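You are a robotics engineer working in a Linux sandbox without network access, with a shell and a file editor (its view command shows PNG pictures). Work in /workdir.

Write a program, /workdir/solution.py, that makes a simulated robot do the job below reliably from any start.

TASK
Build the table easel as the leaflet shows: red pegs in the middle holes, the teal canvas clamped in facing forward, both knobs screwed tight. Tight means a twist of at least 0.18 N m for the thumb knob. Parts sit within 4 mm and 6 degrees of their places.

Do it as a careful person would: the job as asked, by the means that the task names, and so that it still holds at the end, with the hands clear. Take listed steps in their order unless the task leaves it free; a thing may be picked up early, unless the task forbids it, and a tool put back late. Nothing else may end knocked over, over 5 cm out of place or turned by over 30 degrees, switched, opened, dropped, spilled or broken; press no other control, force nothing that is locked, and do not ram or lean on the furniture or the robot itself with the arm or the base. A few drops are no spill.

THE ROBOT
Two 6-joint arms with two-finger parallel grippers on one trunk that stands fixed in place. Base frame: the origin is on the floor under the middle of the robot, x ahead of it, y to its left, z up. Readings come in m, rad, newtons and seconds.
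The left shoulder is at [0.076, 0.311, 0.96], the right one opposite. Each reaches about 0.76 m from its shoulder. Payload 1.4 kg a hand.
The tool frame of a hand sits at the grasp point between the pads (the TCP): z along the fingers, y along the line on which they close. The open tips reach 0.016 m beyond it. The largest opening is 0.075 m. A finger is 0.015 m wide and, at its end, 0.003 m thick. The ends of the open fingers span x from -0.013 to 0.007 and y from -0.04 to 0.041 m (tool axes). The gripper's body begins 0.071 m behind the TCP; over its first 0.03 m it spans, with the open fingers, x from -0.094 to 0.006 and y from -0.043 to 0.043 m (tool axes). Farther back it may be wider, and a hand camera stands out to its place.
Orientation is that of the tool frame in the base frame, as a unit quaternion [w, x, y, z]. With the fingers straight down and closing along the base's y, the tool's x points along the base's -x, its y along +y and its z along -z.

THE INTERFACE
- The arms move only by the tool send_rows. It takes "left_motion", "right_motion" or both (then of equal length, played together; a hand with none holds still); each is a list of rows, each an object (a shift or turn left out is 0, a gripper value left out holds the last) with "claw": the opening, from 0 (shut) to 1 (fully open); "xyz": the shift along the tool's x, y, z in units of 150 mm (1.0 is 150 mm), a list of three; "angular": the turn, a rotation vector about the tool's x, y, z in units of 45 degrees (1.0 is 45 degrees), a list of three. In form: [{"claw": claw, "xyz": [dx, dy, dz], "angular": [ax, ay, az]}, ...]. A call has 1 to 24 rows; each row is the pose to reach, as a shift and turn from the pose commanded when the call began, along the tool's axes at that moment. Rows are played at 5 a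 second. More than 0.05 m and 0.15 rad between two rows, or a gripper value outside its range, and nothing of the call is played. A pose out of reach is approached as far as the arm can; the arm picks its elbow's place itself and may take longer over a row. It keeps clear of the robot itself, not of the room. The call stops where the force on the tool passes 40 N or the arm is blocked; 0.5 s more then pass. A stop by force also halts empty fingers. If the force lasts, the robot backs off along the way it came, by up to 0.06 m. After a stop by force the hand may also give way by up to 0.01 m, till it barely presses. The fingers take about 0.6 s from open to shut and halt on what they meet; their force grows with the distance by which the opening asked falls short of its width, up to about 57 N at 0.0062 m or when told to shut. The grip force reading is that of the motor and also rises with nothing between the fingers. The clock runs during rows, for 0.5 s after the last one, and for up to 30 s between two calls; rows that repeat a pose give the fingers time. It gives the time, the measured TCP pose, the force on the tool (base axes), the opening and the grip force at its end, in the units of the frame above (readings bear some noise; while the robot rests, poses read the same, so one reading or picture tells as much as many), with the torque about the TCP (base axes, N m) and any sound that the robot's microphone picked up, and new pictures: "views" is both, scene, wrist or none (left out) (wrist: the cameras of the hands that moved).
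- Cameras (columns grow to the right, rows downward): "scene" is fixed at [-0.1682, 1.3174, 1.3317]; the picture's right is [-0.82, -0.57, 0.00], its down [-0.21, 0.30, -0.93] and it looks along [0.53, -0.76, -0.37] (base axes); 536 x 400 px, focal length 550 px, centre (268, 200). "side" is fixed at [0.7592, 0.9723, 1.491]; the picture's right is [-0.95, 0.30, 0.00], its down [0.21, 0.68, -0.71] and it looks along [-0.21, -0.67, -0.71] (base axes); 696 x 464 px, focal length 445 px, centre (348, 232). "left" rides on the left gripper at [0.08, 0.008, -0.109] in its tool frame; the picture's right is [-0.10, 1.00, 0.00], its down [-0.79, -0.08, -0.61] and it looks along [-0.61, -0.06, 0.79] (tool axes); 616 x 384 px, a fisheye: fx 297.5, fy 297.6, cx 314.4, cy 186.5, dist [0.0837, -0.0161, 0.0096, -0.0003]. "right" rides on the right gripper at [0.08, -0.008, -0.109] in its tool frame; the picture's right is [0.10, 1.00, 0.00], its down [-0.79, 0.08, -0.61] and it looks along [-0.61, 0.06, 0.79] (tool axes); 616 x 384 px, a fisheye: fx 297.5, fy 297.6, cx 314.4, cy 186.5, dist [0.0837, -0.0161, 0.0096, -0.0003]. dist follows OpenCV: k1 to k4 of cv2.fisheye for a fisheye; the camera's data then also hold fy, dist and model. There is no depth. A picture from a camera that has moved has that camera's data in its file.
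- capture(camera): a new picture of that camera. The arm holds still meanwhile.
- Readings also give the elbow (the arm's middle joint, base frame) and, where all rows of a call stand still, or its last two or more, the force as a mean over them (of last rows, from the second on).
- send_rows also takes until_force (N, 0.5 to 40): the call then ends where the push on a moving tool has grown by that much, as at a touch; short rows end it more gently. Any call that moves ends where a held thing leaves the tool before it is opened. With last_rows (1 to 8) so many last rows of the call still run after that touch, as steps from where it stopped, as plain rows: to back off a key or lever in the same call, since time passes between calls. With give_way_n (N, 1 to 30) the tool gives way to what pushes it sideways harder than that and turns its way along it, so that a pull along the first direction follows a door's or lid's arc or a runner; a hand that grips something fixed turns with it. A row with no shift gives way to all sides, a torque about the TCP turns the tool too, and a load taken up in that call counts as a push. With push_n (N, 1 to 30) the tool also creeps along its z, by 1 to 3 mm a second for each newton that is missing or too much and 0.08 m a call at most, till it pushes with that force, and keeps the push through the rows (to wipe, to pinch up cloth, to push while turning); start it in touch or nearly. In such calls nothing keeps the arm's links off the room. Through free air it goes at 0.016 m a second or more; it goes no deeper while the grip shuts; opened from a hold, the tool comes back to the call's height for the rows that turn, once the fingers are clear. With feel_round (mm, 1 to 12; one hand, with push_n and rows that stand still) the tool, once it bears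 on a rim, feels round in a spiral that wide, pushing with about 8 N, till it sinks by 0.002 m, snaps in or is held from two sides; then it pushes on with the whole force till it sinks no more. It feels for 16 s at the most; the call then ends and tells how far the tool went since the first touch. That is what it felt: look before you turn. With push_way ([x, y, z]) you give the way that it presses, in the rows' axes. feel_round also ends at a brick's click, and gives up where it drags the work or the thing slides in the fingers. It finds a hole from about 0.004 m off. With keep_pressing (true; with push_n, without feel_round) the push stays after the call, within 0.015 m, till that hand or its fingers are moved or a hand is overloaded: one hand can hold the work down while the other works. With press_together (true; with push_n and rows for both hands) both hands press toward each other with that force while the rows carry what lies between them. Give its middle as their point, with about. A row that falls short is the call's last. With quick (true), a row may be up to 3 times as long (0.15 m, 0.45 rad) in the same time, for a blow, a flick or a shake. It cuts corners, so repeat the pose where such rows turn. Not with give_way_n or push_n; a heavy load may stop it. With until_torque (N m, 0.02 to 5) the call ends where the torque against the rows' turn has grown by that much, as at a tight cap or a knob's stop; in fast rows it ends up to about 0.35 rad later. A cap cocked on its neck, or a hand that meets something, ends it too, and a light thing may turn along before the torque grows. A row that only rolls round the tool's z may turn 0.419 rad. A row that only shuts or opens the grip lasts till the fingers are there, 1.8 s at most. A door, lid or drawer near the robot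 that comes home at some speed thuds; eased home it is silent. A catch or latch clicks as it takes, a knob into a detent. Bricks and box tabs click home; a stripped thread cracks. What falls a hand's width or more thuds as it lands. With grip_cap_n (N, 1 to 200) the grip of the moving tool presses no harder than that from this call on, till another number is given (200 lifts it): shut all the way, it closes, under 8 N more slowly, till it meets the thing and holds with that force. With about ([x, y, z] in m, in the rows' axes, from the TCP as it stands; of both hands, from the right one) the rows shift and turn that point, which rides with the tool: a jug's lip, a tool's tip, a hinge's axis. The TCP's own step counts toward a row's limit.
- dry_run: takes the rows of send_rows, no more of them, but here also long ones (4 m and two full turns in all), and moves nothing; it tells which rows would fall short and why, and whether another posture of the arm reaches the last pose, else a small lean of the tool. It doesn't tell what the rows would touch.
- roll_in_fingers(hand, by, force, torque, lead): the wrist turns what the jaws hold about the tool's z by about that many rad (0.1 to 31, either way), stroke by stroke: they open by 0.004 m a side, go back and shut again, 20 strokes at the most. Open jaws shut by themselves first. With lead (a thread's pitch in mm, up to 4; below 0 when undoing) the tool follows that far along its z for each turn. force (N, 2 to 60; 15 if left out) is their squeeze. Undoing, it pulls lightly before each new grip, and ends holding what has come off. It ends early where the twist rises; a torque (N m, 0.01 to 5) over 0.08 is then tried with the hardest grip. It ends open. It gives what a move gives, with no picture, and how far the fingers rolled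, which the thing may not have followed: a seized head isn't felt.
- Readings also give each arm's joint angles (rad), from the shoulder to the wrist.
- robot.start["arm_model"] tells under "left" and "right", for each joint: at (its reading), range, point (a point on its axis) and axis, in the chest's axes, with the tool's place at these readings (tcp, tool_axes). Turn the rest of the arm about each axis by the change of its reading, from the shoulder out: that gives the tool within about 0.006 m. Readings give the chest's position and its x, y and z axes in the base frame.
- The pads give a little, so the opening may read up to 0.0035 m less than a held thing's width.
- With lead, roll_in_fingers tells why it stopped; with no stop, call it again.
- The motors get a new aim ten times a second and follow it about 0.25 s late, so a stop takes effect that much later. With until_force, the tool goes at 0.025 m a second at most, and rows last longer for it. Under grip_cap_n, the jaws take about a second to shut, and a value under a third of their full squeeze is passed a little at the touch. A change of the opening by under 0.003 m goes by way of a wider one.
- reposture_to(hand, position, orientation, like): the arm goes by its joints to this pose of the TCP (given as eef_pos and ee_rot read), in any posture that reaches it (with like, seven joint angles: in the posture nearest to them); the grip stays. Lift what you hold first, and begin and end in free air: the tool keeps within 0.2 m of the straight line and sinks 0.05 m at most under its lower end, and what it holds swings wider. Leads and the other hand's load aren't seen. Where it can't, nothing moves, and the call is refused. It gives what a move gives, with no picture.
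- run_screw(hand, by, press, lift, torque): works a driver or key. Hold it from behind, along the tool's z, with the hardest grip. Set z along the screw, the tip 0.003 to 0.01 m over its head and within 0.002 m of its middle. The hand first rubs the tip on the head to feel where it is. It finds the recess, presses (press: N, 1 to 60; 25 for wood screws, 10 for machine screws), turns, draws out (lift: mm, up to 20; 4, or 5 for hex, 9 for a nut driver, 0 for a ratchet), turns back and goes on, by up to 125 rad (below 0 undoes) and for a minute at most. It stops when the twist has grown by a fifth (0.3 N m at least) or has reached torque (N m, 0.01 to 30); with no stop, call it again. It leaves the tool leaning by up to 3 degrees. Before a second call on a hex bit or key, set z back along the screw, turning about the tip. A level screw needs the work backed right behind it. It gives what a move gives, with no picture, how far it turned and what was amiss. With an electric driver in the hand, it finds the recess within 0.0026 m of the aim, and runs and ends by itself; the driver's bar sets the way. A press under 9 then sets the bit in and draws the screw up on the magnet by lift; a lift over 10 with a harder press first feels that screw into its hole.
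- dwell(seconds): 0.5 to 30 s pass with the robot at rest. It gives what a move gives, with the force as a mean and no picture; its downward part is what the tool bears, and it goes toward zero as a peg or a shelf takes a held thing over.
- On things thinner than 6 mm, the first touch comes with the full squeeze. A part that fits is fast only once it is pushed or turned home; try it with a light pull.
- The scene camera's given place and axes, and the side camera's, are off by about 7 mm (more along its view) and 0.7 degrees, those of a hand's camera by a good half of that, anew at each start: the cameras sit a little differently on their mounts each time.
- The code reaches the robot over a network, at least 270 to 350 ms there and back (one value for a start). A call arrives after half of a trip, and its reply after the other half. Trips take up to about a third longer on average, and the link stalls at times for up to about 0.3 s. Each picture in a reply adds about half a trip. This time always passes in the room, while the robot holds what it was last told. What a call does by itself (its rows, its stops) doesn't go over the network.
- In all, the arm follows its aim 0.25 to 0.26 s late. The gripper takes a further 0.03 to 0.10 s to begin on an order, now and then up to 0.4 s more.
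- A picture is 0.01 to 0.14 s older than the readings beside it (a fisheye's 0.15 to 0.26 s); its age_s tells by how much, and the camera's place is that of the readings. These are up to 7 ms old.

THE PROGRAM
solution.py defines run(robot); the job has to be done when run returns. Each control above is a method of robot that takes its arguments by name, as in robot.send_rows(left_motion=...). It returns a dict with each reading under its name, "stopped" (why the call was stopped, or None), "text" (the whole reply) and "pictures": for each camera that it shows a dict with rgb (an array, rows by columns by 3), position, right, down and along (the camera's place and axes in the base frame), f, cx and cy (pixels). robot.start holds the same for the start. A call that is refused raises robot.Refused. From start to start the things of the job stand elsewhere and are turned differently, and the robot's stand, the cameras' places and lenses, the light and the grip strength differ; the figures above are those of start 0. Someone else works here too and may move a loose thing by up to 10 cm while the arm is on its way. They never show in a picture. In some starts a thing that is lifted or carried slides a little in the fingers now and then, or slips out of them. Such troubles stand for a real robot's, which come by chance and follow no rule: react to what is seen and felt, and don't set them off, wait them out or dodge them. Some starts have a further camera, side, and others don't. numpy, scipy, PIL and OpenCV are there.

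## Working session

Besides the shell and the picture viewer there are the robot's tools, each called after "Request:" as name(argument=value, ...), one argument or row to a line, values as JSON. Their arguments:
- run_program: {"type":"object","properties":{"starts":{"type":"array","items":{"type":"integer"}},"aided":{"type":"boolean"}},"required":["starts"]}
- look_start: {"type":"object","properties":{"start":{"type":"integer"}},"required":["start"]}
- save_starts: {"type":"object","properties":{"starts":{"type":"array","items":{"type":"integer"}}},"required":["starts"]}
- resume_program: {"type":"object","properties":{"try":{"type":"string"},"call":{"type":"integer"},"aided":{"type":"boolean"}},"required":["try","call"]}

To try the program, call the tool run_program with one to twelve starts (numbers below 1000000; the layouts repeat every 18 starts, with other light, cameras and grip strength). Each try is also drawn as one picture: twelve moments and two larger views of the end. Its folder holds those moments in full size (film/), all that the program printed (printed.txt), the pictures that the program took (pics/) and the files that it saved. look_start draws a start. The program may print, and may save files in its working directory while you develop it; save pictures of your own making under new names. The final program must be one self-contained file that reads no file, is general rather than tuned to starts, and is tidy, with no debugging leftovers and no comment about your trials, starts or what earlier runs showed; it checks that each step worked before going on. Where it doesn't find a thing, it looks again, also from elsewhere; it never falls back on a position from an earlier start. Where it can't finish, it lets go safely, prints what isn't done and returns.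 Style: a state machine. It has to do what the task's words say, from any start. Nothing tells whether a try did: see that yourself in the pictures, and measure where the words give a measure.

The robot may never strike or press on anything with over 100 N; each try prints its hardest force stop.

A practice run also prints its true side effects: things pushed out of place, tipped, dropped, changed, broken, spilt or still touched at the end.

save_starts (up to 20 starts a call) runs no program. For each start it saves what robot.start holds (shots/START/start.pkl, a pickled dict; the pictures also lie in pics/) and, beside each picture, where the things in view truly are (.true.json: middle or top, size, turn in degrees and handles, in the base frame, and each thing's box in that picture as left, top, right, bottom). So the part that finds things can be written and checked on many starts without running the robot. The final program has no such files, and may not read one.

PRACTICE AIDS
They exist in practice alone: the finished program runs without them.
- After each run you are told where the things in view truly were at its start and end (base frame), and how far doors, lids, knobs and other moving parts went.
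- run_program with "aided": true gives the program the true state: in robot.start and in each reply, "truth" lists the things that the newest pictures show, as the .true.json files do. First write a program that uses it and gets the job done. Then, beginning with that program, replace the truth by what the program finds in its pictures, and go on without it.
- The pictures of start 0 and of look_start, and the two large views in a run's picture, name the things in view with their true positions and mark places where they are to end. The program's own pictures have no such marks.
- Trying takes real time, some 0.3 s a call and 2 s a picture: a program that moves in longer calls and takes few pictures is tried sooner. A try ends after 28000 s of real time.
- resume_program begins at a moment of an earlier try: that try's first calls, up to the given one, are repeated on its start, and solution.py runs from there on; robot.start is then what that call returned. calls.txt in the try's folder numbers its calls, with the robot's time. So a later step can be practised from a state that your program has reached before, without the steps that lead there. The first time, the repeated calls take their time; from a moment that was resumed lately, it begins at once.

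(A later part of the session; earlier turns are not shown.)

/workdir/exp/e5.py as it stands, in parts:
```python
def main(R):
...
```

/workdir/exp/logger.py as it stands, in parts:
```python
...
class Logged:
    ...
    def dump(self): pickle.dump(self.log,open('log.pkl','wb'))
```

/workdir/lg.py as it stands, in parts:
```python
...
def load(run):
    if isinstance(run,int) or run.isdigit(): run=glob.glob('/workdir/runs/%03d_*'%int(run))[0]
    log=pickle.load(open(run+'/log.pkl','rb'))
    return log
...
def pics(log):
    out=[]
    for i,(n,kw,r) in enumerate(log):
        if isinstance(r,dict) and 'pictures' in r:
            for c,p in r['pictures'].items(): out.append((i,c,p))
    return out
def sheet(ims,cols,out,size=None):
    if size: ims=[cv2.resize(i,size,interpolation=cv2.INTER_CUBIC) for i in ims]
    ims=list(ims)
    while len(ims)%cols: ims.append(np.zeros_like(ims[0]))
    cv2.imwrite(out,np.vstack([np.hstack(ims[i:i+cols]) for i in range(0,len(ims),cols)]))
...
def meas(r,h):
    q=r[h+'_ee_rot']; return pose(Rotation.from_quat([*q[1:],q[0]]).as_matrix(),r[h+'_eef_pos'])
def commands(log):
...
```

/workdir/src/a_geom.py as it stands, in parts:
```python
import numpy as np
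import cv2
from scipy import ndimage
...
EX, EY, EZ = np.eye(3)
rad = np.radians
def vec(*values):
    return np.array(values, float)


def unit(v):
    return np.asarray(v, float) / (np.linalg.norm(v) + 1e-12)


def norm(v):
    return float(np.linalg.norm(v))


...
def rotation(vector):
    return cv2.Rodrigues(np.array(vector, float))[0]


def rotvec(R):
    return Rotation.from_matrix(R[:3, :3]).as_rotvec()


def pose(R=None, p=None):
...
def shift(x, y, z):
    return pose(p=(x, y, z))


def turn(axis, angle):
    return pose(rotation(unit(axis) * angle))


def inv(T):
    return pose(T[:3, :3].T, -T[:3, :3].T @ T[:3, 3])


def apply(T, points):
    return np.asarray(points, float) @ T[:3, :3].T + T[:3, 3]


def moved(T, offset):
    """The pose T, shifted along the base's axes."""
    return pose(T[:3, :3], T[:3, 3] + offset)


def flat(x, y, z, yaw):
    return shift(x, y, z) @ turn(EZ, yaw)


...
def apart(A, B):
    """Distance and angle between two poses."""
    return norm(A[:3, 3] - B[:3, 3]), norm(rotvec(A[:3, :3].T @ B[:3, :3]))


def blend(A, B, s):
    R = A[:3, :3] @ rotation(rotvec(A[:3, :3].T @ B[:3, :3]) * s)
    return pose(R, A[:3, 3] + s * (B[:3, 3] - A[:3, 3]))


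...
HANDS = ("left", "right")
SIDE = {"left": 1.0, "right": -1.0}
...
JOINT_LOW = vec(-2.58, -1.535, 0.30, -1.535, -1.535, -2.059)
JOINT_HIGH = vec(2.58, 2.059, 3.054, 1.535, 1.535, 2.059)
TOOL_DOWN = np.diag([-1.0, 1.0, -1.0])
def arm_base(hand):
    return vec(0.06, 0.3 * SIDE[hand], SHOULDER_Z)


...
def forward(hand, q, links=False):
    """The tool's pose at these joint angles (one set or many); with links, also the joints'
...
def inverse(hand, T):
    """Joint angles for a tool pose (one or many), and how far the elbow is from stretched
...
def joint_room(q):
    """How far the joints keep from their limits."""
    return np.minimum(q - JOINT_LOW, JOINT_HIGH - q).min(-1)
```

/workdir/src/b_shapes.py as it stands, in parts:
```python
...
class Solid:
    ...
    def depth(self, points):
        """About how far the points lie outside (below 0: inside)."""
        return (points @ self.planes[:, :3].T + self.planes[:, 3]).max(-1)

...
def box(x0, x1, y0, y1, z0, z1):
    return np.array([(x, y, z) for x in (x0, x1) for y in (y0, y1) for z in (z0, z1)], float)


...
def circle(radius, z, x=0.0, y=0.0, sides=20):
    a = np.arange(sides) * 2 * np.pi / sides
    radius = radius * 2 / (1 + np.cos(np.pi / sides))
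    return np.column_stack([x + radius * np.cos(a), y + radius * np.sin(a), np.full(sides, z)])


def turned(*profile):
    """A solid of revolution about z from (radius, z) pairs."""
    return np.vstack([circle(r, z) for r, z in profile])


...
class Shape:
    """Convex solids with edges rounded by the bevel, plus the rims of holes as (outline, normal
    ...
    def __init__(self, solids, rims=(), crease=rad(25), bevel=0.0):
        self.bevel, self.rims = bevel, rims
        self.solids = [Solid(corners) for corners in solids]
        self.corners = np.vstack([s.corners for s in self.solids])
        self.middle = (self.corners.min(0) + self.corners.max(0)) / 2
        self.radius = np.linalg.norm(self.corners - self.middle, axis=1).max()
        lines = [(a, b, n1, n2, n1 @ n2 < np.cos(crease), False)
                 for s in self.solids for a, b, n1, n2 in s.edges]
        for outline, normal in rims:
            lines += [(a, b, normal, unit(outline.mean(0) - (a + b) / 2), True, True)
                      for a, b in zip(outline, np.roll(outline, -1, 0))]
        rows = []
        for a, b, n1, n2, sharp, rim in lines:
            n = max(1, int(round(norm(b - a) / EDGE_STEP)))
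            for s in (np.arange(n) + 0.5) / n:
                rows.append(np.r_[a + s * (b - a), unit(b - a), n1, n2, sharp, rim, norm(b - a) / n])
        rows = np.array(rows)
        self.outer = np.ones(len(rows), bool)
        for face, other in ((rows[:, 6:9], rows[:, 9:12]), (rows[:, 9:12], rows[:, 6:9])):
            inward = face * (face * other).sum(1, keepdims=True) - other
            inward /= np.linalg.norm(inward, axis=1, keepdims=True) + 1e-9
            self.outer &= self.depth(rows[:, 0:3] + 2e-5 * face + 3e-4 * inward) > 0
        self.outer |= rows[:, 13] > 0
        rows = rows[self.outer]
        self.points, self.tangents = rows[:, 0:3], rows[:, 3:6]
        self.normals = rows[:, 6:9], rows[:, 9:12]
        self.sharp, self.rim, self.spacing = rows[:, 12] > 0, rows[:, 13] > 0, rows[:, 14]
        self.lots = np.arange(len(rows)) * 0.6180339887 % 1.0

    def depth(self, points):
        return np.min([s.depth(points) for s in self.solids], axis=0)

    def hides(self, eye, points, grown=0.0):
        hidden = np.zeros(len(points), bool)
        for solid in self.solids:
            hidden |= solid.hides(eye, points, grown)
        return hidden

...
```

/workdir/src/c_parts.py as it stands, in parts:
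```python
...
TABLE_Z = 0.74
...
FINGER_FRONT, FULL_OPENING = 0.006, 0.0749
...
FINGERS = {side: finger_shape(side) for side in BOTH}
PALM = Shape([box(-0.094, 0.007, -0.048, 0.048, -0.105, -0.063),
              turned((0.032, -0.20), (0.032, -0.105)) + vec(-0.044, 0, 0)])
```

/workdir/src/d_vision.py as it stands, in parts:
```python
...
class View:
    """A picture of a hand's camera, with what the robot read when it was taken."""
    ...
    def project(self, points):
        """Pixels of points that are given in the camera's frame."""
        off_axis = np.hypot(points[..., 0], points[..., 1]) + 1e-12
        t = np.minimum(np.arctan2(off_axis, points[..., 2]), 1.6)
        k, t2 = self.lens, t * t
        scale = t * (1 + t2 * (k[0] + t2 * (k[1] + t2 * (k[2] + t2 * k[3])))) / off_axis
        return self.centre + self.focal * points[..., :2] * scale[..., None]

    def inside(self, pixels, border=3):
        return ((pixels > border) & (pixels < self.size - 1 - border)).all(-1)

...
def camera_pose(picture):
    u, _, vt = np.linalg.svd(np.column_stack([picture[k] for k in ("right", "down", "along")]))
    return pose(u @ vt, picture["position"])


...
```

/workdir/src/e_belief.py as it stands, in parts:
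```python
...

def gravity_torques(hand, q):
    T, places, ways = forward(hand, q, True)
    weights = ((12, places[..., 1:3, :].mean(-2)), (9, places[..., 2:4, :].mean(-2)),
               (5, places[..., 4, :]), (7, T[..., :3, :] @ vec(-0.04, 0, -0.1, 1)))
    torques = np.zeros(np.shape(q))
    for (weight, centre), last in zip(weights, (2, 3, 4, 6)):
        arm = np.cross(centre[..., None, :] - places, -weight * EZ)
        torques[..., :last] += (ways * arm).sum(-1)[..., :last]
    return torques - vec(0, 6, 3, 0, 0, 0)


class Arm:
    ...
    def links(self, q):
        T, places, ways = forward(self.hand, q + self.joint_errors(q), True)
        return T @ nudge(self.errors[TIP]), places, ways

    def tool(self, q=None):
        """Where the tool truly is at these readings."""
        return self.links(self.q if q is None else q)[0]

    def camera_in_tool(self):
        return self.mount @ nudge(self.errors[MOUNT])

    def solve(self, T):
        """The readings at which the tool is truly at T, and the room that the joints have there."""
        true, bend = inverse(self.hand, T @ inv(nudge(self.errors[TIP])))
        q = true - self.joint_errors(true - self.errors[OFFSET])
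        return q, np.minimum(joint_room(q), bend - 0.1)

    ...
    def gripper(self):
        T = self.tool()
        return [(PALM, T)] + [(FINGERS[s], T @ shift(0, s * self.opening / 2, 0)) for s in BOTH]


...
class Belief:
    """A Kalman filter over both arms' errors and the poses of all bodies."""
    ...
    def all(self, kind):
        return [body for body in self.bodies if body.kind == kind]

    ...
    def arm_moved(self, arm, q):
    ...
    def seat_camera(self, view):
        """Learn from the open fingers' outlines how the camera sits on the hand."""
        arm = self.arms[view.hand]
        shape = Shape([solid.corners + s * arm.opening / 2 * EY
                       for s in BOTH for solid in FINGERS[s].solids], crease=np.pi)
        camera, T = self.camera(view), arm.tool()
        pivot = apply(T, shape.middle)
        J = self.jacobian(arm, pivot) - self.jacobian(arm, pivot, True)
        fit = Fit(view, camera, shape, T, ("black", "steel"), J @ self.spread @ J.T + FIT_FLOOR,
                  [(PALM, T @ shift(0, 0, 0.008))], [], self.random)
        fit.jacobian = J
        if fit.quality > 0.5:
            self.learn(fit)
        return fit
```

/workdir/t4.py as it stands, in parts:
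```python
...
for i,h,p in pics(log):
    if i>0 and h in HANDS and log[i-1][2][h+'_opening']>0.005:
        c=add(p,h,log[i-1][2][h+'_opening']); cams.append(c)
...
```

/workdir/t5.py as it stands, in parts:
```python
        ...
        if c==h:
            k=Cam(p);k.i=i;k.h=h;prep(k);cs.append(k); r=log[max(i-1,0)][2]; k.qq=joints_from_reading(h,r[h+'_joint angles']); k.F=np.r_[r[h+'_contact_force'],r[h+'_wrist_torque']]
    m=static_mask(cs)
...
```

View /workdir/tmp/a.png

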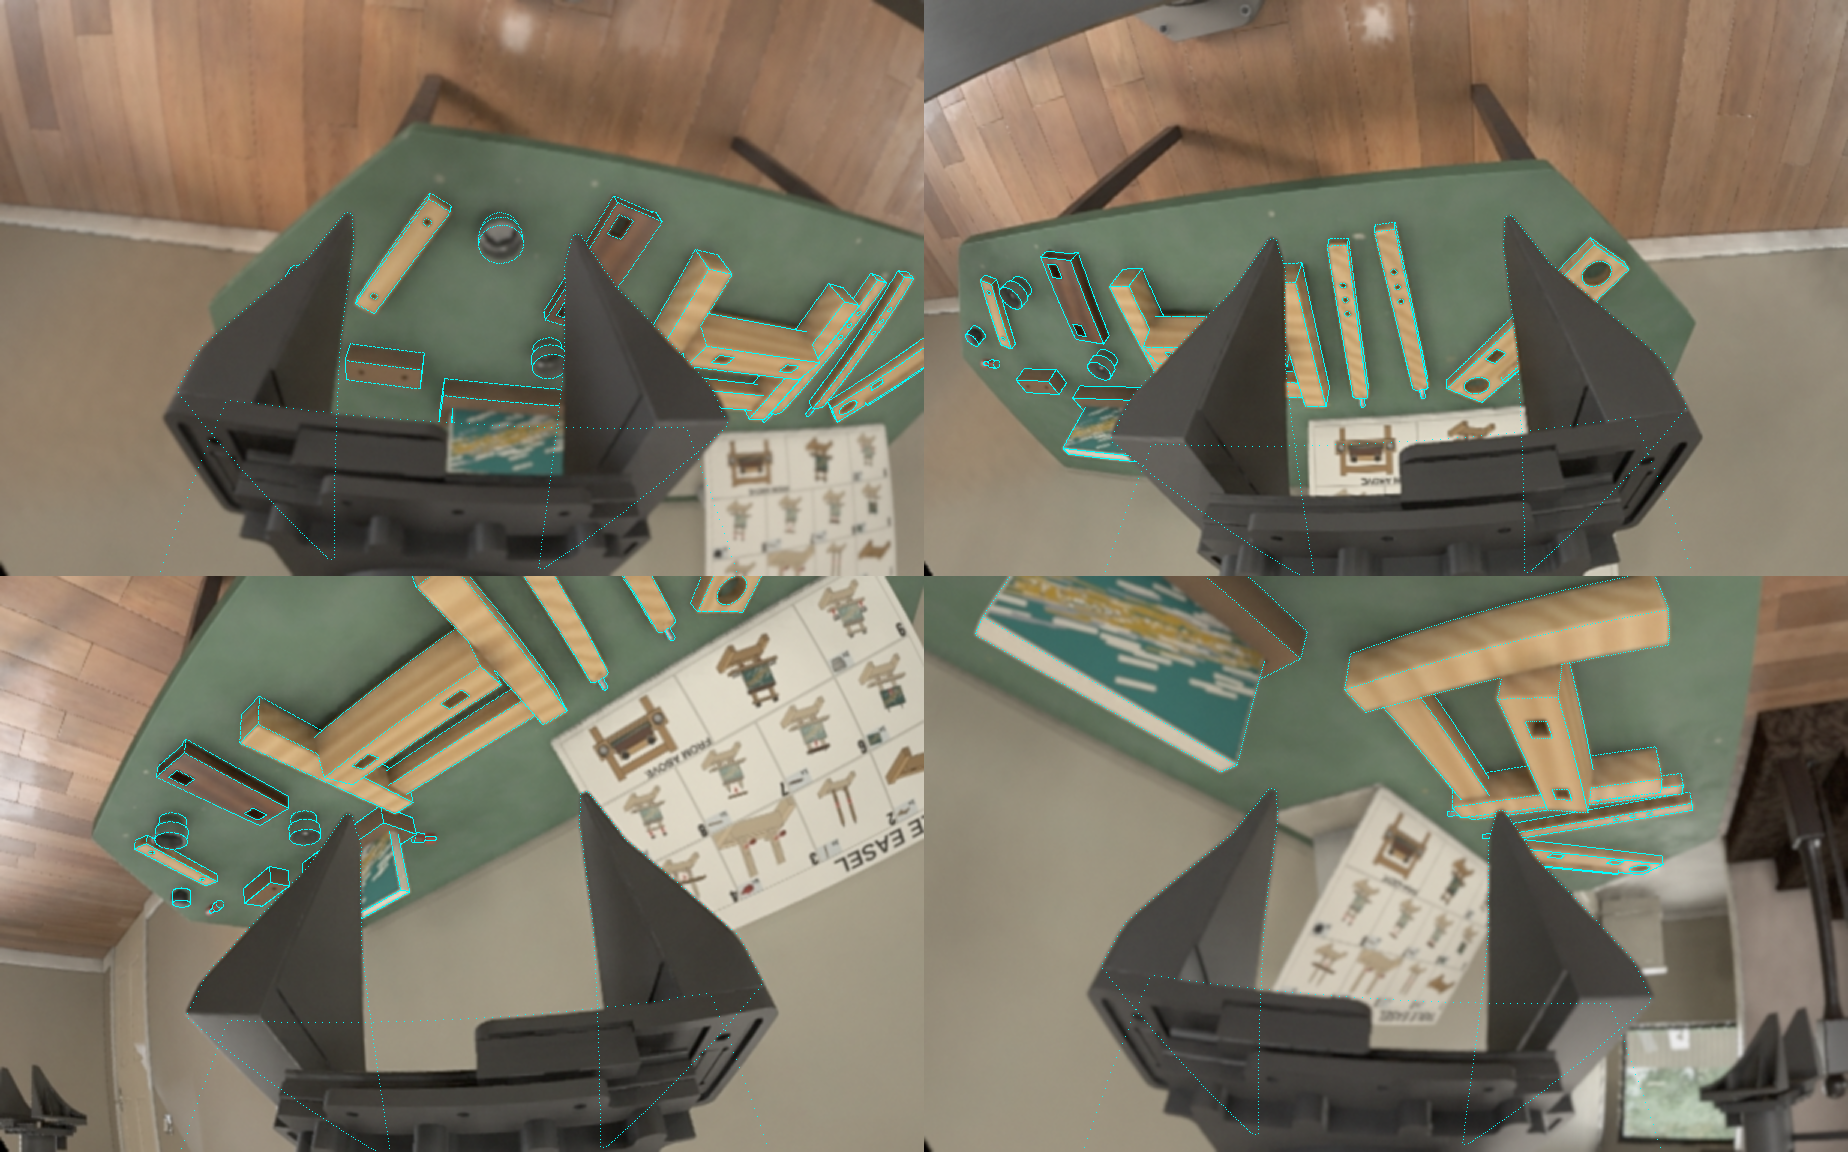

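```bash
cd /workdir && python3 - <<'E'
s=open('src/b_shapes.py').read()
s=s.replace('''        self.lots = np.arange(len(rows)) * 0.6180339887 % 1.0
''','''        self.lots = np.arange(len(rows)) * 0.6180339887 % 1.0
        self.probes = np.vstack([self.corners, self.points[self.sharp & ~self.rim][::3]])
        self.half = self.corners.max(0) - self.middle
''')
s=s.replace('''    def hides(self, eye, points, grown=0.0):
        hidden = np''','''    def gap(self, points, most):
        """How far the points lie outside the shape, up to most."""
        gaps = np.full(points.shape[:-1], most)
        near = (np.abs(points - self.middle) < self.half + most).all(-1)
        if near.any():
            gaps[near] = np.minimum(self.depth(points[near]), most)
        return gaps

    def hides(self, eye, points, grown=0.0):
        hidden = np''')
s+='''

def shape_gap(moving, poses, still, T, most):
    """The gap, up to most, between a shape at each of many poses and another shape at T."""
    gaps = np.full(len(poses), most)
    poses = inv(T) @ poses
    R, p = poses[:, :3, :3], poses[:, :3, 3]
    offset = R @ moving.middle + p - still.middle
    near = (np.abs(offset) < still.half + np.abs(R) @ moving.half + most).all(1)
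    near &= (np.abs(offset[:, None] @ R)[:, 0] < moving.half + still.half @ np.abs(R) + most).all(1)
    if near.any():
        R, p = R[near], p[near, None]
        gaps[near] = np.minimum(still.gap(moving.probes @ R.transpose(0, 2, 1) + p, most).min(1),
                                moving.gap((still.probes - p) @ R, most).min(1))
    return gaps
'''
open('src/b_shapes.py','w').write(s)
s=open('src/c_parts.py').read()
s=s[:s.index('PALM =')]+'''PALM = Shape([box(-0.094, 0.007, -0.048, 0.048, -0.105, -0.063),
              turned((0.033, -0.20), (0.033, -0.105))[::2] + vec(-0.044, 0, 0)])
CAMERA = Shape([0.018 * vec(1, 1.4, 1) * circle(1, 0, sides=8) + vec(0.08, 0, -0.1094),
                box(0.068, 0.092, -0.025, 0.025, -0.127, -0.092),
                box(0.0, 0.07, -0.014, 0.014, -0.122, -0.102)][1:])
TRUNK = Shape([box(-0.12, 0.13, -0.40, 0.40, 0.80, 0.94)])


@functools.cache
def jaws(opening):
    """Both fingers as one shape, at an opening in whole millimetres."""
    return Shape([solid.corners + s * opening / 2000 * EY
                  for s in BOTH for solid in FINGERS[s].solids], crease=np.pi)
'''
s=s.replace('''CAMERA = Shape([0.018 * vec(1, 1.4, 1) * circle(1, 0, sides=8) + vec(0.08, 0, -0.1094),
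                box(0.068, 0.092, -0.025, 0.025, -0.127, -0.092),
                box(0.0, 0.07, -0.014, 0.014, -0.122, -0.102)][1:])''','''CAMERA = Shape([np.vstack([box(0.073, 0.087, -0.024, 0.024, -0.128, -0.091),
                           box(0.062, 0.098, -0.024, 0.024, -0.116, -0.103)]),
                box(0.0, 0.07, -0.014, 0.014, -0.122, -0.102)])''')
open('src/c_parts.py','w').write(s)
s=open('src/b_shapes.py').read()
s=s.replace("self.points[self.sharp & ~self.rim][::3]","self.points[~self.rim][::3]")
open('src/b_shapes.py','w').write(s)
s=open('src/a_geom.py').read()
s=s.replace("import numpy as np\nimport cv2","import functools\n\nimport cv2\nimport numpy as np")
open('src/a_geom.py','w').write(s)
s=open('src/e_belief.py').read()
s=s.replace('''        T = self.tool()
        return [(PALM, T)] + [(FINGERS[s], T @ shift(0, s * self.opening / 2, 0)) for s in BOTH]
''','''        return hand_shapes(self.opening, self.tool())
''')
s=s.replace('''def gravity_torques''','''def hand_shapes(opening, T):
    return [(jaws(round(opening * 1000)), T), (PALM, T)]


def gravity_torques''')
s=s.replace('''        shape = Shape([solid.corners + s * arm.opening / 2 * EY
                       for s in BOTH for solid in FINGERS[s].solids], crease=np.pi)
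''','''        shape = jaws(round(arm.opening * 1000))
''')
open('src/e_belief.py','w').write(s)
E
cat > src/f_motion.py <<'E'
from e_belief import *

# ---------------------------------------------------------------- keeping clear

FAR = 0.03
TRAVEL_GAP = 0.018
LINK_RADIUS = 0.042


class Trouble(Exception):
    """A step did not work; the text says what was seen or felt."""


def link_balls(places):
    """Centres of balls that cover an arm from its shoulder to its wrist."""
    shares = np.linspace(0, 1, 6)[:, None]
    return np.concatenate([places[..., k, None, :] * (1 - shares) + places[..., k + 1, None, :] * shares
                           for k in (1, 2)] + [places[..., 4:5, :]], -2)


class Room:
    """What an arm has to keep clear of, with its opening and its load as (shape, pose in the
    tool). The load may come near the obstacles that are listed as mates."""

    def __init__(self, arm, opening, obstacles, load=None, mates=(), other=None):
        self.arm, self.load = arm, load
        self.hand = [jaws(round(opening * 1000)), PALM, CAMERA]
        self.obstacles, self.mates, self.other = list(obstacles), list(mates), other

    def gaps(self, Q, on_table=False):
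        """The least gap, up to FAR, at each of these joint readings. With on_table, the
        fingertips and the load may come down to the table."""
        poses, places, _ = self.arm.links(np.atleast_2d(Q))
        balls, gaps = link_balls(places), []
        moving = [(shape, poses, self.obstacles + self.mates) for shape in self.hand]
        if self.load:
            moving.append((self.load[0], poses @ self.load[1], self.obstacles))
        for shape, where, obstacles in moving:
            gaps += [shape_gap(shape, where, still, T, FAR) for still, T in obstacles]
            gaps.append(shape_gap(shape, where, TRUNK, np.eye(4), FAR))
            if not on_table or shape in (PALM, CAMERA):
                gaps.append((where[:, 2, :3] @ shape.corners.T).min(1) + where[:, 2, 3] - TABLE_Z)
        for still, T in self.obstacles + self.mates:
            gaps.append(still.gap(apply(inv(T), balls), FAR + LINK_RADIUS).min(1) - LINK_RADIUS)
        if self.other:
            gaps += self.gaps_to_other_arm(moving, balls)
        return np.minimum(np.min(gaps, axis=0), FAR)

    def gaps_to_other_arm(self, moving, balls):
        extra = 0.012
        T, places, _ = self.other.links(self.other.q)
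        theirs, reach = link_balls(places), FAR + LINK_RADIUS + extra
        gaps = [np.linalg.norm(balls[:, :, None] - theirs, axis=3).min((1, 2)) - 2 * LINK_RADIUS]
        for shape, where, _ in moving:
            local = (theirs - where[:, None, :3, 3]) @ where[:, :3, :3]
            gaps.append(shape.gap(local, reach).min(1) - LINK_RADIUS)
        for still in (jaws(round(self.other.opening * 1000)), PALM, CAMERA):
            gaps.append(still.gap(apply(inv(T), balls), reach).min(1) - LINK_RADIUS)
            gaps += [shape_gap(shape, where, still, T, FAR + extra) for shape, where, _ in moving]
        return [gap - extra for gap in gaps]

    def route(self, start, goal, random):
        """Waypoints of a clear way between two postures, or None."""
        ends = np.minimum(self.gaps([start, goal]) - 0.002, TRAVEL_GAP)

        def clear(a, b):
            n = 2 + int(joint_way(a, b) / 0.012)
            Q = np.linspace(a, b, n)
            for part in (Q[n // 2 % 6::6], Q):
                needed = np.minimum(np.minimum(ends[0] + 0.25 * joint_way(part, start),
                                               ends[1] + 0.25 * joint_way(part, goal)), TRAVEL_GAP)
                if len(part) and (self.gaps(part) < needed).any():
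                    return False
            return True

        if clear(start, goal):
            return [start, goal]
        trees = [[start]], [[goal]]
        for attempt in range(160):
            mine, theirs = trees[attempt % 2], trees[1 - attempt % 2]
            via = self.waypoint(mine[0][0], theirs[0][0], attempt, random)
            if joint_room(via) < 0.03 or self.gaps(via)[0] < TRAVEL_GAP:
                continue
            way = min(mine, key=lambda w: joint_way(w[-1], via))
            if not clear(way[-1], via):
                continue
            mine.append(way + [via])
            for rest in sorted(theirs, key=lambda w: joint_way(w[-1], via))[:3]:
                if clear(via, rest[-1]):
                    way = mine[-1] + rest[::-1]
                    way, k = way[::-1] if attempt % 2 else way, 1
                    while k < len(way) - 1:
                        k += 0 if clear(way[k - 1], way[k + 1]) and way.pop(k) is not None else 1
                    return way
        return None

    def waypoint(self, near, far, attempt, random):
        """A posture worth trying on the way: raised, drawn in, and more random as attempts fail."""
        q = near + random.uniform(0, 0.6) ** 2 * (far - near)
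        q = q + random.normal(0, 0.02 + 0.004 * attempt, 6)
        T = forward(self.arm.hand, q)
        inward = unit((arm_base(self.arm.hand) - T[:3, 3]) * vec(1, 1, 0))
        T = moved(T, random.uniform(0, 0.16) * EZ + random.uniform(0, 0.12) ** 1.2 * inward)
        return np.clip(inverse(self.arm.hand, T)[0], JOINT_LOW + 0.05, JOINT_HIGH - 0.05)


def joint_way(a, b):
    """About how far the hand's farthest point travels between two postures."""
    return np.linalg.norm((a - b) * vec(0.55, 0.5, 0.4, 0.28, 0.22, 0.14), axis=-1)


# ---------------------------------------------------------------- moving the arms

# How far a joint's command has to lead before friction lets the joint follow.
STICTION = vec(4, 17, 13, 13, 10, 7) * 1e-3
SHAKE = STICTION * vec(1, 1, -1, 1, 1, 1)


def tool_reading(reply, hand):
    w, x, y, z = reply[hand + "_ee_rot"]
    return pose(Rotation.from_quat([x, y, z, w]).as_matrix(), reply[hand + "_eef_pos"])


def shaken(Q, first, last):
    """These postures with a small shake added, which keeps the joints from sticking."""
    n = len(Q)
    return Q + (np.linspace(first, last, n) * (-1) ** np.arange(n))[:, None] * SHAKE


class Driver:
    """Moves the arms and takes pictures, and keeps the belief's readings up to date."""

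    def __init__(self, robot):
        self.robot, start = robot, robot.start
        self.belief = Belief({hand: inv(tool_reading(start, hand)) @ camera_pose(start["pictures"][hand])
                              for hand in HANDS})
        self.arms = self.belief.arms
        self.read(start)
        for hand, arm in self.arms.items():
            arm.command = tool_reading(start, hand)

    def other(self, arm):
        return next(a for a in self.arms.values() if a is not arm)

    def read(self, reply):
        for hand, arm in self.arms.items():
            self.belief.arm_moved(arm, inverse(hand, tool_reading(reply, hand))[0])
            arm.opening = reply[hand + "_opening"]
            arm.force = np.array(reply[hand + "_contact_force"], float)
        return reply

    def picture(self, arm):
        shot = self.robot.capture(camera=arm.hand)["pictures"][arm.hand]
        view = View(arm.hand, shot, arm.mount, arm.table_colour)
        arm.table_colour = view.table_colour
        return view

    def room(self, arm, mates=(), without=(), opening=None):
        """The arm's surroundings as they are believed to be now."""
        held = self.belief.held(arm)
        rest = [b for b in self.belief.bodies if b is not held and b not in without]
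        return Room(arm, arm.opening if opening is None else opening,
                    [(b.shape, b.pose) for b in rest if b not in mates],
                    held and (held.shape, held.local),
                    [(b.shape, b.pose) for b in rest if b in mates], self.other(arm))

    def send(self, arm, poses, opening=None, **options):
        """Command these poses, one per row."""
        for first in range(0, len(poses), 24):
            rows = []
            for T in poses[first:first + 24]:
                step = inv(arm.command) @ T
                rows.append({"xyz": (step[:3, 3] / 0.15).tolist(),
                             "angular": (rotvec(step) / (np.pi / 4)).tolist()})
                if opening is not None:
                    rows[-1]["claw"] = float(np.clip(opening / FULL_OPENING, 0, 1))
            reply = self.read(self.robot.send_rows(**{arm.hand + "_motion": rows}, **options))
            arm.command = T
            if reply["stopped"]:
                self.resume(arm, reply)
                raise Trouble(f"the {arm.hand} arm was stopped: {reply['stopped']}")
        return reply

    def resume(self, arm, reply):
        """After a call that ended where it liked, command the pose at which the tool rests."""
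        arm.command = tool_reading(reply, arm.hand)
        try:
            self.read(self.robot.reposture_to(hand=arm.hand, position=list(reply[arm.hand + "_eef_pos"]),
                                              orientation=list(reply[arm.hand + "_ee_rot"])))
        except self.robot.Refused:
            pass

    def play(self, arm, Q, **options):
        """Command these joint readings, one per row; steps that are too long are divided."""
        Q = np.clip(np.array(Q) + arm.bias, JOINT_LOW - 0.02, JOINT_HIGH + 0.02)
        poses, last = [], arm.command
        for T in forward(arm.hand, Q):
            distance, angle = apart(last, T)
            n = 1 + int(max(distance / 0.048, angle / 0.145))
            poses += [blend(last, T, (k + 1) / n) for k in range(n)]
            last = T
        return self.send(arm, poses, **options)

    def paced(self, arm, way, speed):
        """Postures along these waypoints, one per row, at up to this speed and gently at the ends."""
        Q = np.vstack([np.linspace(a, b, 2 + int(joint_way(a, b) / 0.004)) for a, b in zip(way, way[1:])])
        T = forward(arm.hand, Q)
        cosines = (np.einsum("nij,nij->n", T[1:, :3, :3], T[:-1, :3, :3]) - 1) / 2
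        rows = np.maximum(np.linalg.norm(np.diff(T[:, :3, 3], axis=0), axis=1) / (0.2 * speed),
                          np.arccos(np.clip(cosines, -1, 1)) / min(0.13, speed))
        rows = np.r_[0, np.cumsum(rows + 1e-9)]
        n = int(rows[-1] + 2.5)
        steps = np.minimum(np.minimum(np.arange(1, n + 1), np.arange(n, 0, -1)) / 2.5, 1)
        at = np.cumsum(steps) / steps.sum() * rows[-1]
        return np.column_stack([np.interp(at, rows, joint) for joint in Q.T])

    def follow(self, arm, way, speed, settle=False, **options):
        """Go along the waypoints, leading each joint by its friction."""
        Q = self.paced(arm, way, speed)
        lead, leads = np.zeros(6), []
        for step in np.diff(np.vstack([way[0], Q]), axis=0):
            lead = np.clip(lead + 4 * step, -0.7 * STICTION, 0.7 * STICTION)
            leads.append(lead)
        rest = self.calming(way[-1]) if settle else (Q + leads)[-1:]
        reply = self.play(arm, np.vstack([Q + leads, rest]), **options)
        if settle:
            arm.bias += 0.4 * np.clip(way[-1] - arm.q, -0.01, 0.01)
        return reply

    @staticmethod
    def calming(q):
        """A fading shake about a posture, after which friction holds the joints right there."""
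        return np.vstack([shaken(np.tile(q, (11, 1)), 2.0, 0.6), q])

    def travel(self, arm, goal, speed=0.2, settle=False, opening=None, mates=()):
        """Go to a posture along a clear way."""
        widest = None if opening is None else max(opening, arm.opening)
        way = self.room(arm, mates, opening=widest).route(arm.q, goal, self.belief.random)
        if way is None:
            raise Trouble(f"no clear way for the {arm.hand} arm")
        self.follow(arm, way, speed, settle, opening=opening)

    def straight(self, arm, start, goal):
        """Postures that take the tool along a straight line."""
        n = 2 + int(apart(start, goal)[0] / 0.01)
        return arm.solve(np.array([blend(start, goal, s) for s in np.linspace(0, 1, n)]))[0]

    def line(self, arm, goal, speed=0.06, settle=False, **options):
        return self.follow(arm, self.straight(arm, arm.tool(), goal), speed, settle, **options)

    def settle(self, arm, goal, within, tries=4):
        """Bring the tool to rest at the goal, as exactly as asked; gives the miss."""
        for _ in range(tries):
            q = arm.solve(goal)[0]
            self.play(arm, self.calming(q))
            miss = apart(arm.tool(), goal)[0]
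            if miss < within:
                break
            arm.bias += 0.6 * np.clip(q - arm.q, -0.01, 0.01)
        return miss

    def jaws_to(self, arm, opening, **options):
        return self.send(arm, [arm.command] * 2, opening, **options)
E
cat > exp/dev.py <<'E'
import pickle, time as _time, os, traceback
KIND={'easel foot':'foot','easel upright':'upright','stop peg':'peg','palette cup':'cup','easel ledge':'ledge','teal canvas':'canvas','canvas clamp':'clamp','head rail':'rail','thumb knob':'knob','peg block':'peg block','canvas block':'canvas block','easel leaflet':'leaflet'}
def true_pose(x):
    c=x['centre'];y=rad(x['yaw']);k=KIND[x['name']]
    if k=='upright': return flat(c[0],c[1],0.747,y)@turn(EX,-np.pi/2)@shift(0,0,-0.1335)
    if k=='peg': return flat(*c,y)@turn(EX,rad(x['tilt']))@shift(0,0,0.002)
    return flat(c[0],c[1],x['foot_top_z'][0],y)
def down(h,p,tilt,roll=0.0,yaw=0.0):
    d=np.array(p)-arm_base(h); a=np.arctan2(d[1],d[0])+rad(yaw)
    return pose(rotation(EZ*a)@rotation(-EY*rad(tilt))@TOOL_DOWN@rotation(EZ*rad(roll)),p)
def run(robot):
    R=Logged(robot)
    np.set_printoptions(precision=1,suppress=True,linewidth=200,formatter={'float':lambda x:'%6.1f'%x})
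    try: main(R)
    except Exception: print(traceback.format_exc())
    finally: R.dump()
E
cat > t8.py <<'E'
from dev import *
from f_motion import *
def down(h,p,tilt,roll=0.0,yaw=0.0):
    d=np.array(p)-arm_base(h); a=np.arctan2(d[1],d[0])+rad(yaw)
    return pose(rotation(EZ*a)@rotation(-EY*rad(tilt))@TOOL_DOWN@rotation(EZ*rad(roll)),p)
r=pickle.load(open('shots/0/start.pkl','rb')); B=start_belief(r); a=B.arms['left']
v=view_of(B,'left',r['pictures']['left'])
X,Y=np.meshgrid(np.arange(0.95,0.15,-0.004),np.arange(0.9,-0.3,-0.004),indexing='ij'); P=np.c_[X.ravel(),Y.ravel(),np.full(X.size,0.74)]
ims=[]
for q in [(0.5,-0.1,1.45,1.25,0.2,0.5),(-0.5,0.0,1.5,1.2,-0.2,-0.5),(0,0.3,1.4,0.9,0,0),(-0.65,0.5,1.3,0.95,0.15,0.3),(0.45,0.45,1.35,0.9,-0.25,-0.2),(0,0.55,1.55,1.0,0.0,1.2),(0,0.55,1.55,1.0,0.0,-1.2),(-0.3,0.8,1.0,1.3,-0.3,-0.2)]:
    q=vec(*q);T=a.tool(q); C=T@a.camera_in_tool()
    ok=v.inside(v.project(apply(inv(C),P)))&~hidden(C[:3,3],P,hand_shapes(0.075,T),0.002)
    d=np.linalg.norm(P-C[:3,3],axis=1); im=(ok*np.clip(0.3/d,0,1)*255).reshape(X.shape).astype(np.uint8); im=cv2.cvtColor(im,cv2.COLOR_GRAY2BGR)
    cv2.rectangle(im,(int((0.9-0.8)/0.004),int((0.95-0.8)/0.004)),(int((0.9+0.1)/0.004),int((0.95-0.25)/0.004)),(0,0,255)); ims.append(im)
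    print(T[:3,3]*100,C[:3,3]*100,T[:3,2]*100)
sheet(ims,4,'tmp/a.png')
E
export OMP_NUM_THREADS=1 OPENBLAS_NUM_THREADS=1; python3 t8.py
```

```text
[  32.7   46.0  110.8] [  25.0   36.0  115.7] [  34.8   41.7  -84.0]
[  34.2   13.2  106.7] [  28.6   23.9  112.7] [  27.2  -37.5  -88.6]
[  49.5   30.0  101.2] [  37.0   30.9  106.4] [  51.6    0.0  -85.7]
[  42.7    3.6   95.6] [  31.8    8.0  102.4] [  39.1  -10.9  -91.4]
[  47.9   46.6   96.8] [  35.6   46.4  102.5] [  48.0   -4.3  -87.6]
[  45.4   25.9   87.2] [  41.2   18.8   98.0] [   4.2    0.0  -99.9]
[  45.4   34.1   87.2] [  42.9   41.8   98.1] [   4.2    0.0  -99.9]
[  45.7   13.4   91.0] [  39.7   21.2  100.4] [  -4.9  -29.4  -95.5]
```

View /workdir/tmp/a.png

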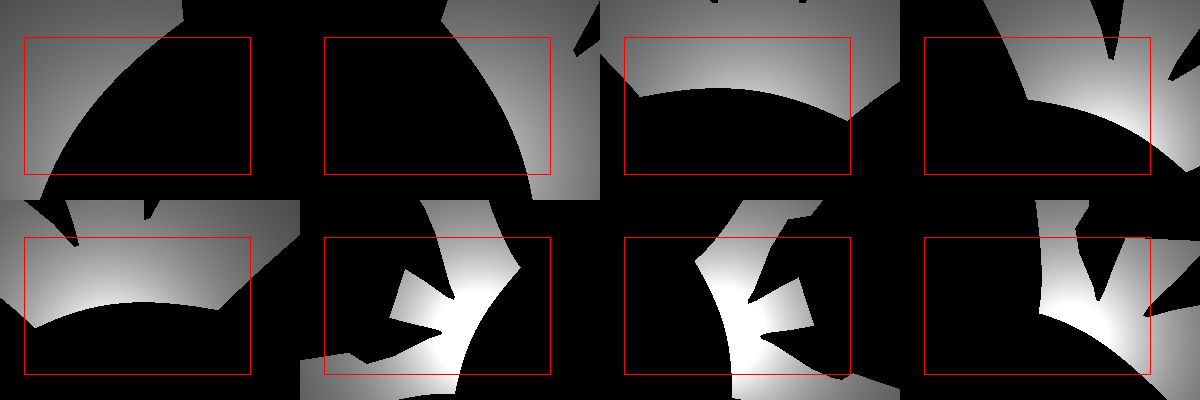

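```bash
cd /workdir && cat > src/g_survey.py <<'E'
from f_motion import *

# ---------------------------------------------------------------- surveying the table

# Places of the tool for a look over the whole table: x, y, z, then heading, tilt and bank in degrees.
SURVEY = {
    "left": ((0.29, 0.17, 1.01, 0, 2, 0), (0.44, 0.08, 1.01, -10, 12, 8), (0.48, 0.24, 0.98, -65, 5, -12),
             (0.39, 0.33, 0.95, 55, -6, -8), (0.42, 0.50, 1.01, -10, 12, 20), (0.28, 0.50, 1.01, 0, 2, -12)),
    "right": ((0.30, -0.03, 1.01, 10, 2, 12), (0.43, -0.04, 1.01, 5, 12, -8), (0.40, -0.10, 0.95, -50, -6, 8),
              (0.53, -0.32, 0.98, 55, 10, 18), (0.42, -0.28, 1.01, 10, 12, -20), (0.27, -0.28, 1.01, 10, 2, 0)),
}
PARKED = vec(1.15, -0.05, 1.45, 1.2, 0, 0)


def aimed(x, y, z, heading, tilt, bank):
    """The tool at a place, pointing down, then tilted toward its heading and banked about it."""
    return flat(x, y, z, rad(heading)) @ turn(EY, -rad(tilt)) @ turn(EX, rad(bank)) @ pose(TOOL_DOWN)


def parked(arm):
    return PARKED * vec(SIDE[arm.hand], 1, 1, 1, 1, 1)
E
cat > t8.py <<'E'
from dev import *
from g_survey import *
r=pickle.load(open('shots/0/start.pkl','rb')); B=start_belief(r)
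X,Y=np.meshgrid(np.arange(0.95,0.15,-0.004),np.arange(0.9,-0.5,-0.004),indexing='ij'); P=np.c_[X.ravel(),Y.ravel(),np.full(X.size,0.74)]
ims=[]
for h in HANDS:
  a=B.arms[h];v=view_of(B,h,r['pictures'][h]); print(a.tool(parked(a))[:3,3]*100)
  for s in SURVEY[h]:
    T=aimed(*s); C=T@a.camera_in_tool()
    ok=v.inside(v.project(apply(inv(C),P)))&~hidden(C[:3,3],P,hand_shapes(0.075,T),0.002)
    d=np.linalg.norm(P-C[:3,3],axis=1); im=(ok*np.clip(0.3/d,0,1)*255).reshape(X.shape).astype(np.uint8); im=cv2.cvtColor(im,cv2.COLOR_GRAY2BGR)
    cv2.rectangle(im,(int((0.9-0.75)/0.004),int((0.95-0.8)/0.004)),(int((0.9+0.4)/0.004),int((0.95-0.25)/0.004)),(0,0,255)); ims.append(im)
    print(np.degrees(a.solve(T)[0]),a.solve(T)[1])
sheet(ims,3,'tmp/a.png')
E
export OMP_NUM_THREADS=1 OPENBLAS_NUM_THREADS=1; python3 t8.py
```

```text
[  19.2   59.6  109.6]
[ -25.9    5.5   91.7   81.0    0.9   25.8] 0.12098164184072835
[ -32.4   55.4   13.8  102.8   12.0   22.4] -0.25893138080141775
[  -8.9   60.5   13.8  113.0  -10.8  -57.4] -0.43767326428470565
[  15.1   19.2   90.5   69.7  -10.0   40.4] 0.31839892009196435
[  21.5   20.3   75.8   63.3   10.9  -31.4] 0.43000469632786564
[  42.2   19.5   75.4   91.8  -10.2  -43.1] -0.06666721599806391
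[  19.2  -59.6  109.6]
[  40.5   20.9   73.5   77.7    9.3  -31.0] 0.1791506269752181
[  37.0   56.5   13.8  103.8  -13.1  -32.1] -0.2764363246982049
[  21.0   24.2   83.7   66.5    8.2  -71.8] 0.3747988438691363
[  -4.0   63.6   13.8  113.5   17.5   62.3] -0.5937897053654307
[  12.2   18.7   77.2   72.9  -20.4   -2.3] 0.2628437612524317
[   6.1   -5.2  102.5   80.8    0.1    3.9] 0.12479020858833478
```

View /workdir/tmp/a.png

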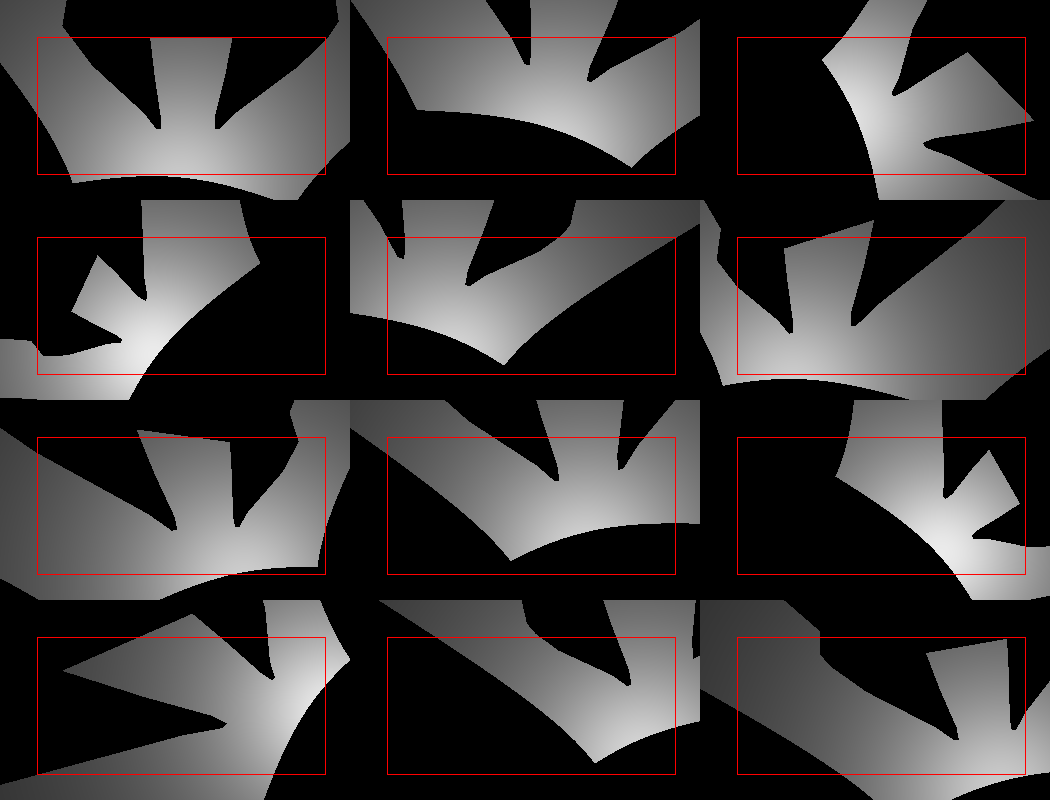

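```bash
cd /workdir && cat > t8.py <<'E'
from dev import *
from g_survey import *
r=pickle.load(open('shots/0/start.pkl','rb')); B=start_belief(r)
X,Y=np.meshgrid(np.arange(0.95,0.15,-0.004),np.arange(0.9,-0.5,-0.004),indexing='ij'); P=np.c_[X.ravel(),Y.ravel(),np.full(X.size,0.74)]
ims=[]
SV={"left": ((0.29, 0.17, 1.01, 0, 2, 0), (0.44, 0.08, 0.98, -10, 12, 8), (0.49, 0.22, 0.97, -55, 5, 12),
             (0.39, 0.33, 0.95, 55, -6, -8), (0.42, 0.50, 1.01, -10, 12, 20), (0.28, 0.48, 1.0, 0, 2, -8)),
    "right": ((0.30, -0.03, 1.01, 10, 2, 12), (0.43, -0.04, 0.98, 5, 12, -8), (0.40, -0.10, 0.95, -50, -6, 8),
              (0.53, -0.32, 0.97, 50, 10, -18), (0.42, -0.28, 1.01, 10, 12, -20), (0.27, -0.28, 1.01, 10, 2, 0))}
for h in HANDS:
  a=B.arms[h];v=view_of(B,h,r['pictures'][h]); print(a.tool(parked(a))[:3,3]*100)
  for s in SV[h]:
    T=aimed(*s); d=unit((T[:3,3]-arm_base(h))*vec(1,1,0)); n=0
    while a.solve(T)[1]<0.1: T[:3,:3]=rotation(np.cross(d,EZ)*0.02)@T[:3,:3]; n+=1
    C=T@a.camera_in_tool()
    ok=v.inside(v.project(apply(inv(C),P)))&~hidden(C[:3,3],P,hand_shapes(0.075,T),0.002)
    d=np.linalg.norm(P-C[:3,3],axis=1); im=(ok*np.clip(0.3/d,0,1)*255).reshape(X.shape).astype(np.uint8); im=cv2.cvtColor(im,cv2.COLOR_GRAY2BGR)
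    cv2.rectangle(im,(int((0.9-0.75)/0.004),int((0.95-0.8)/0.004)),(int((0.9+0.4)/0.004),int((0.95-0.25)/0.004)),(0,0,255)); ims.append(im)
    print(tuple(int(round(x)) for x in np.degrees(a.solve(T)[0])),n,apply(T,PALM.corners)[:,0].max())
sheet(ims,3,'tmp/a.png')
E
export OMP_NUM_THREADS=1 OPENBLAS_NUM_THREADS=1; python3 t8.py
```

```text
[  19.2   59.6  109.6]
(-26, 5, 92, 81, 1, 26) 0 0.38174406944753975
(-32, 40, 49, 80, 12, 22) 2 0.5200831196412552
(-17, 35, 61, 72, 6, -39) 0 0.5678620123631335
(15, 19, 91, 70, -10, 40) 0 0.47951615252302443
(22, 20, 76, 63, 11, -31) 0 0.49915687550252685
(38, 10, 88, 81, -7, -39) 3 0.36911379580105036
[  19.2  -59.6  109.6]
(41, 21, 74, 78, 9, -31) 0 0.40127245464057865
(37, 42, 46, 80, -13, -32) 5 0.5033597111303656
(21, 24, 84, 66, 8, -72) 0 0.49442731818407964
(3, 33, 65, 62, -5, 46) 0 0.6012177134086754
(12, 19, 77, 73, -20, -2) 0 0.49915687550252685
(6, -5, 102, 81, 0, 4) 0 0.3686853834128348
```

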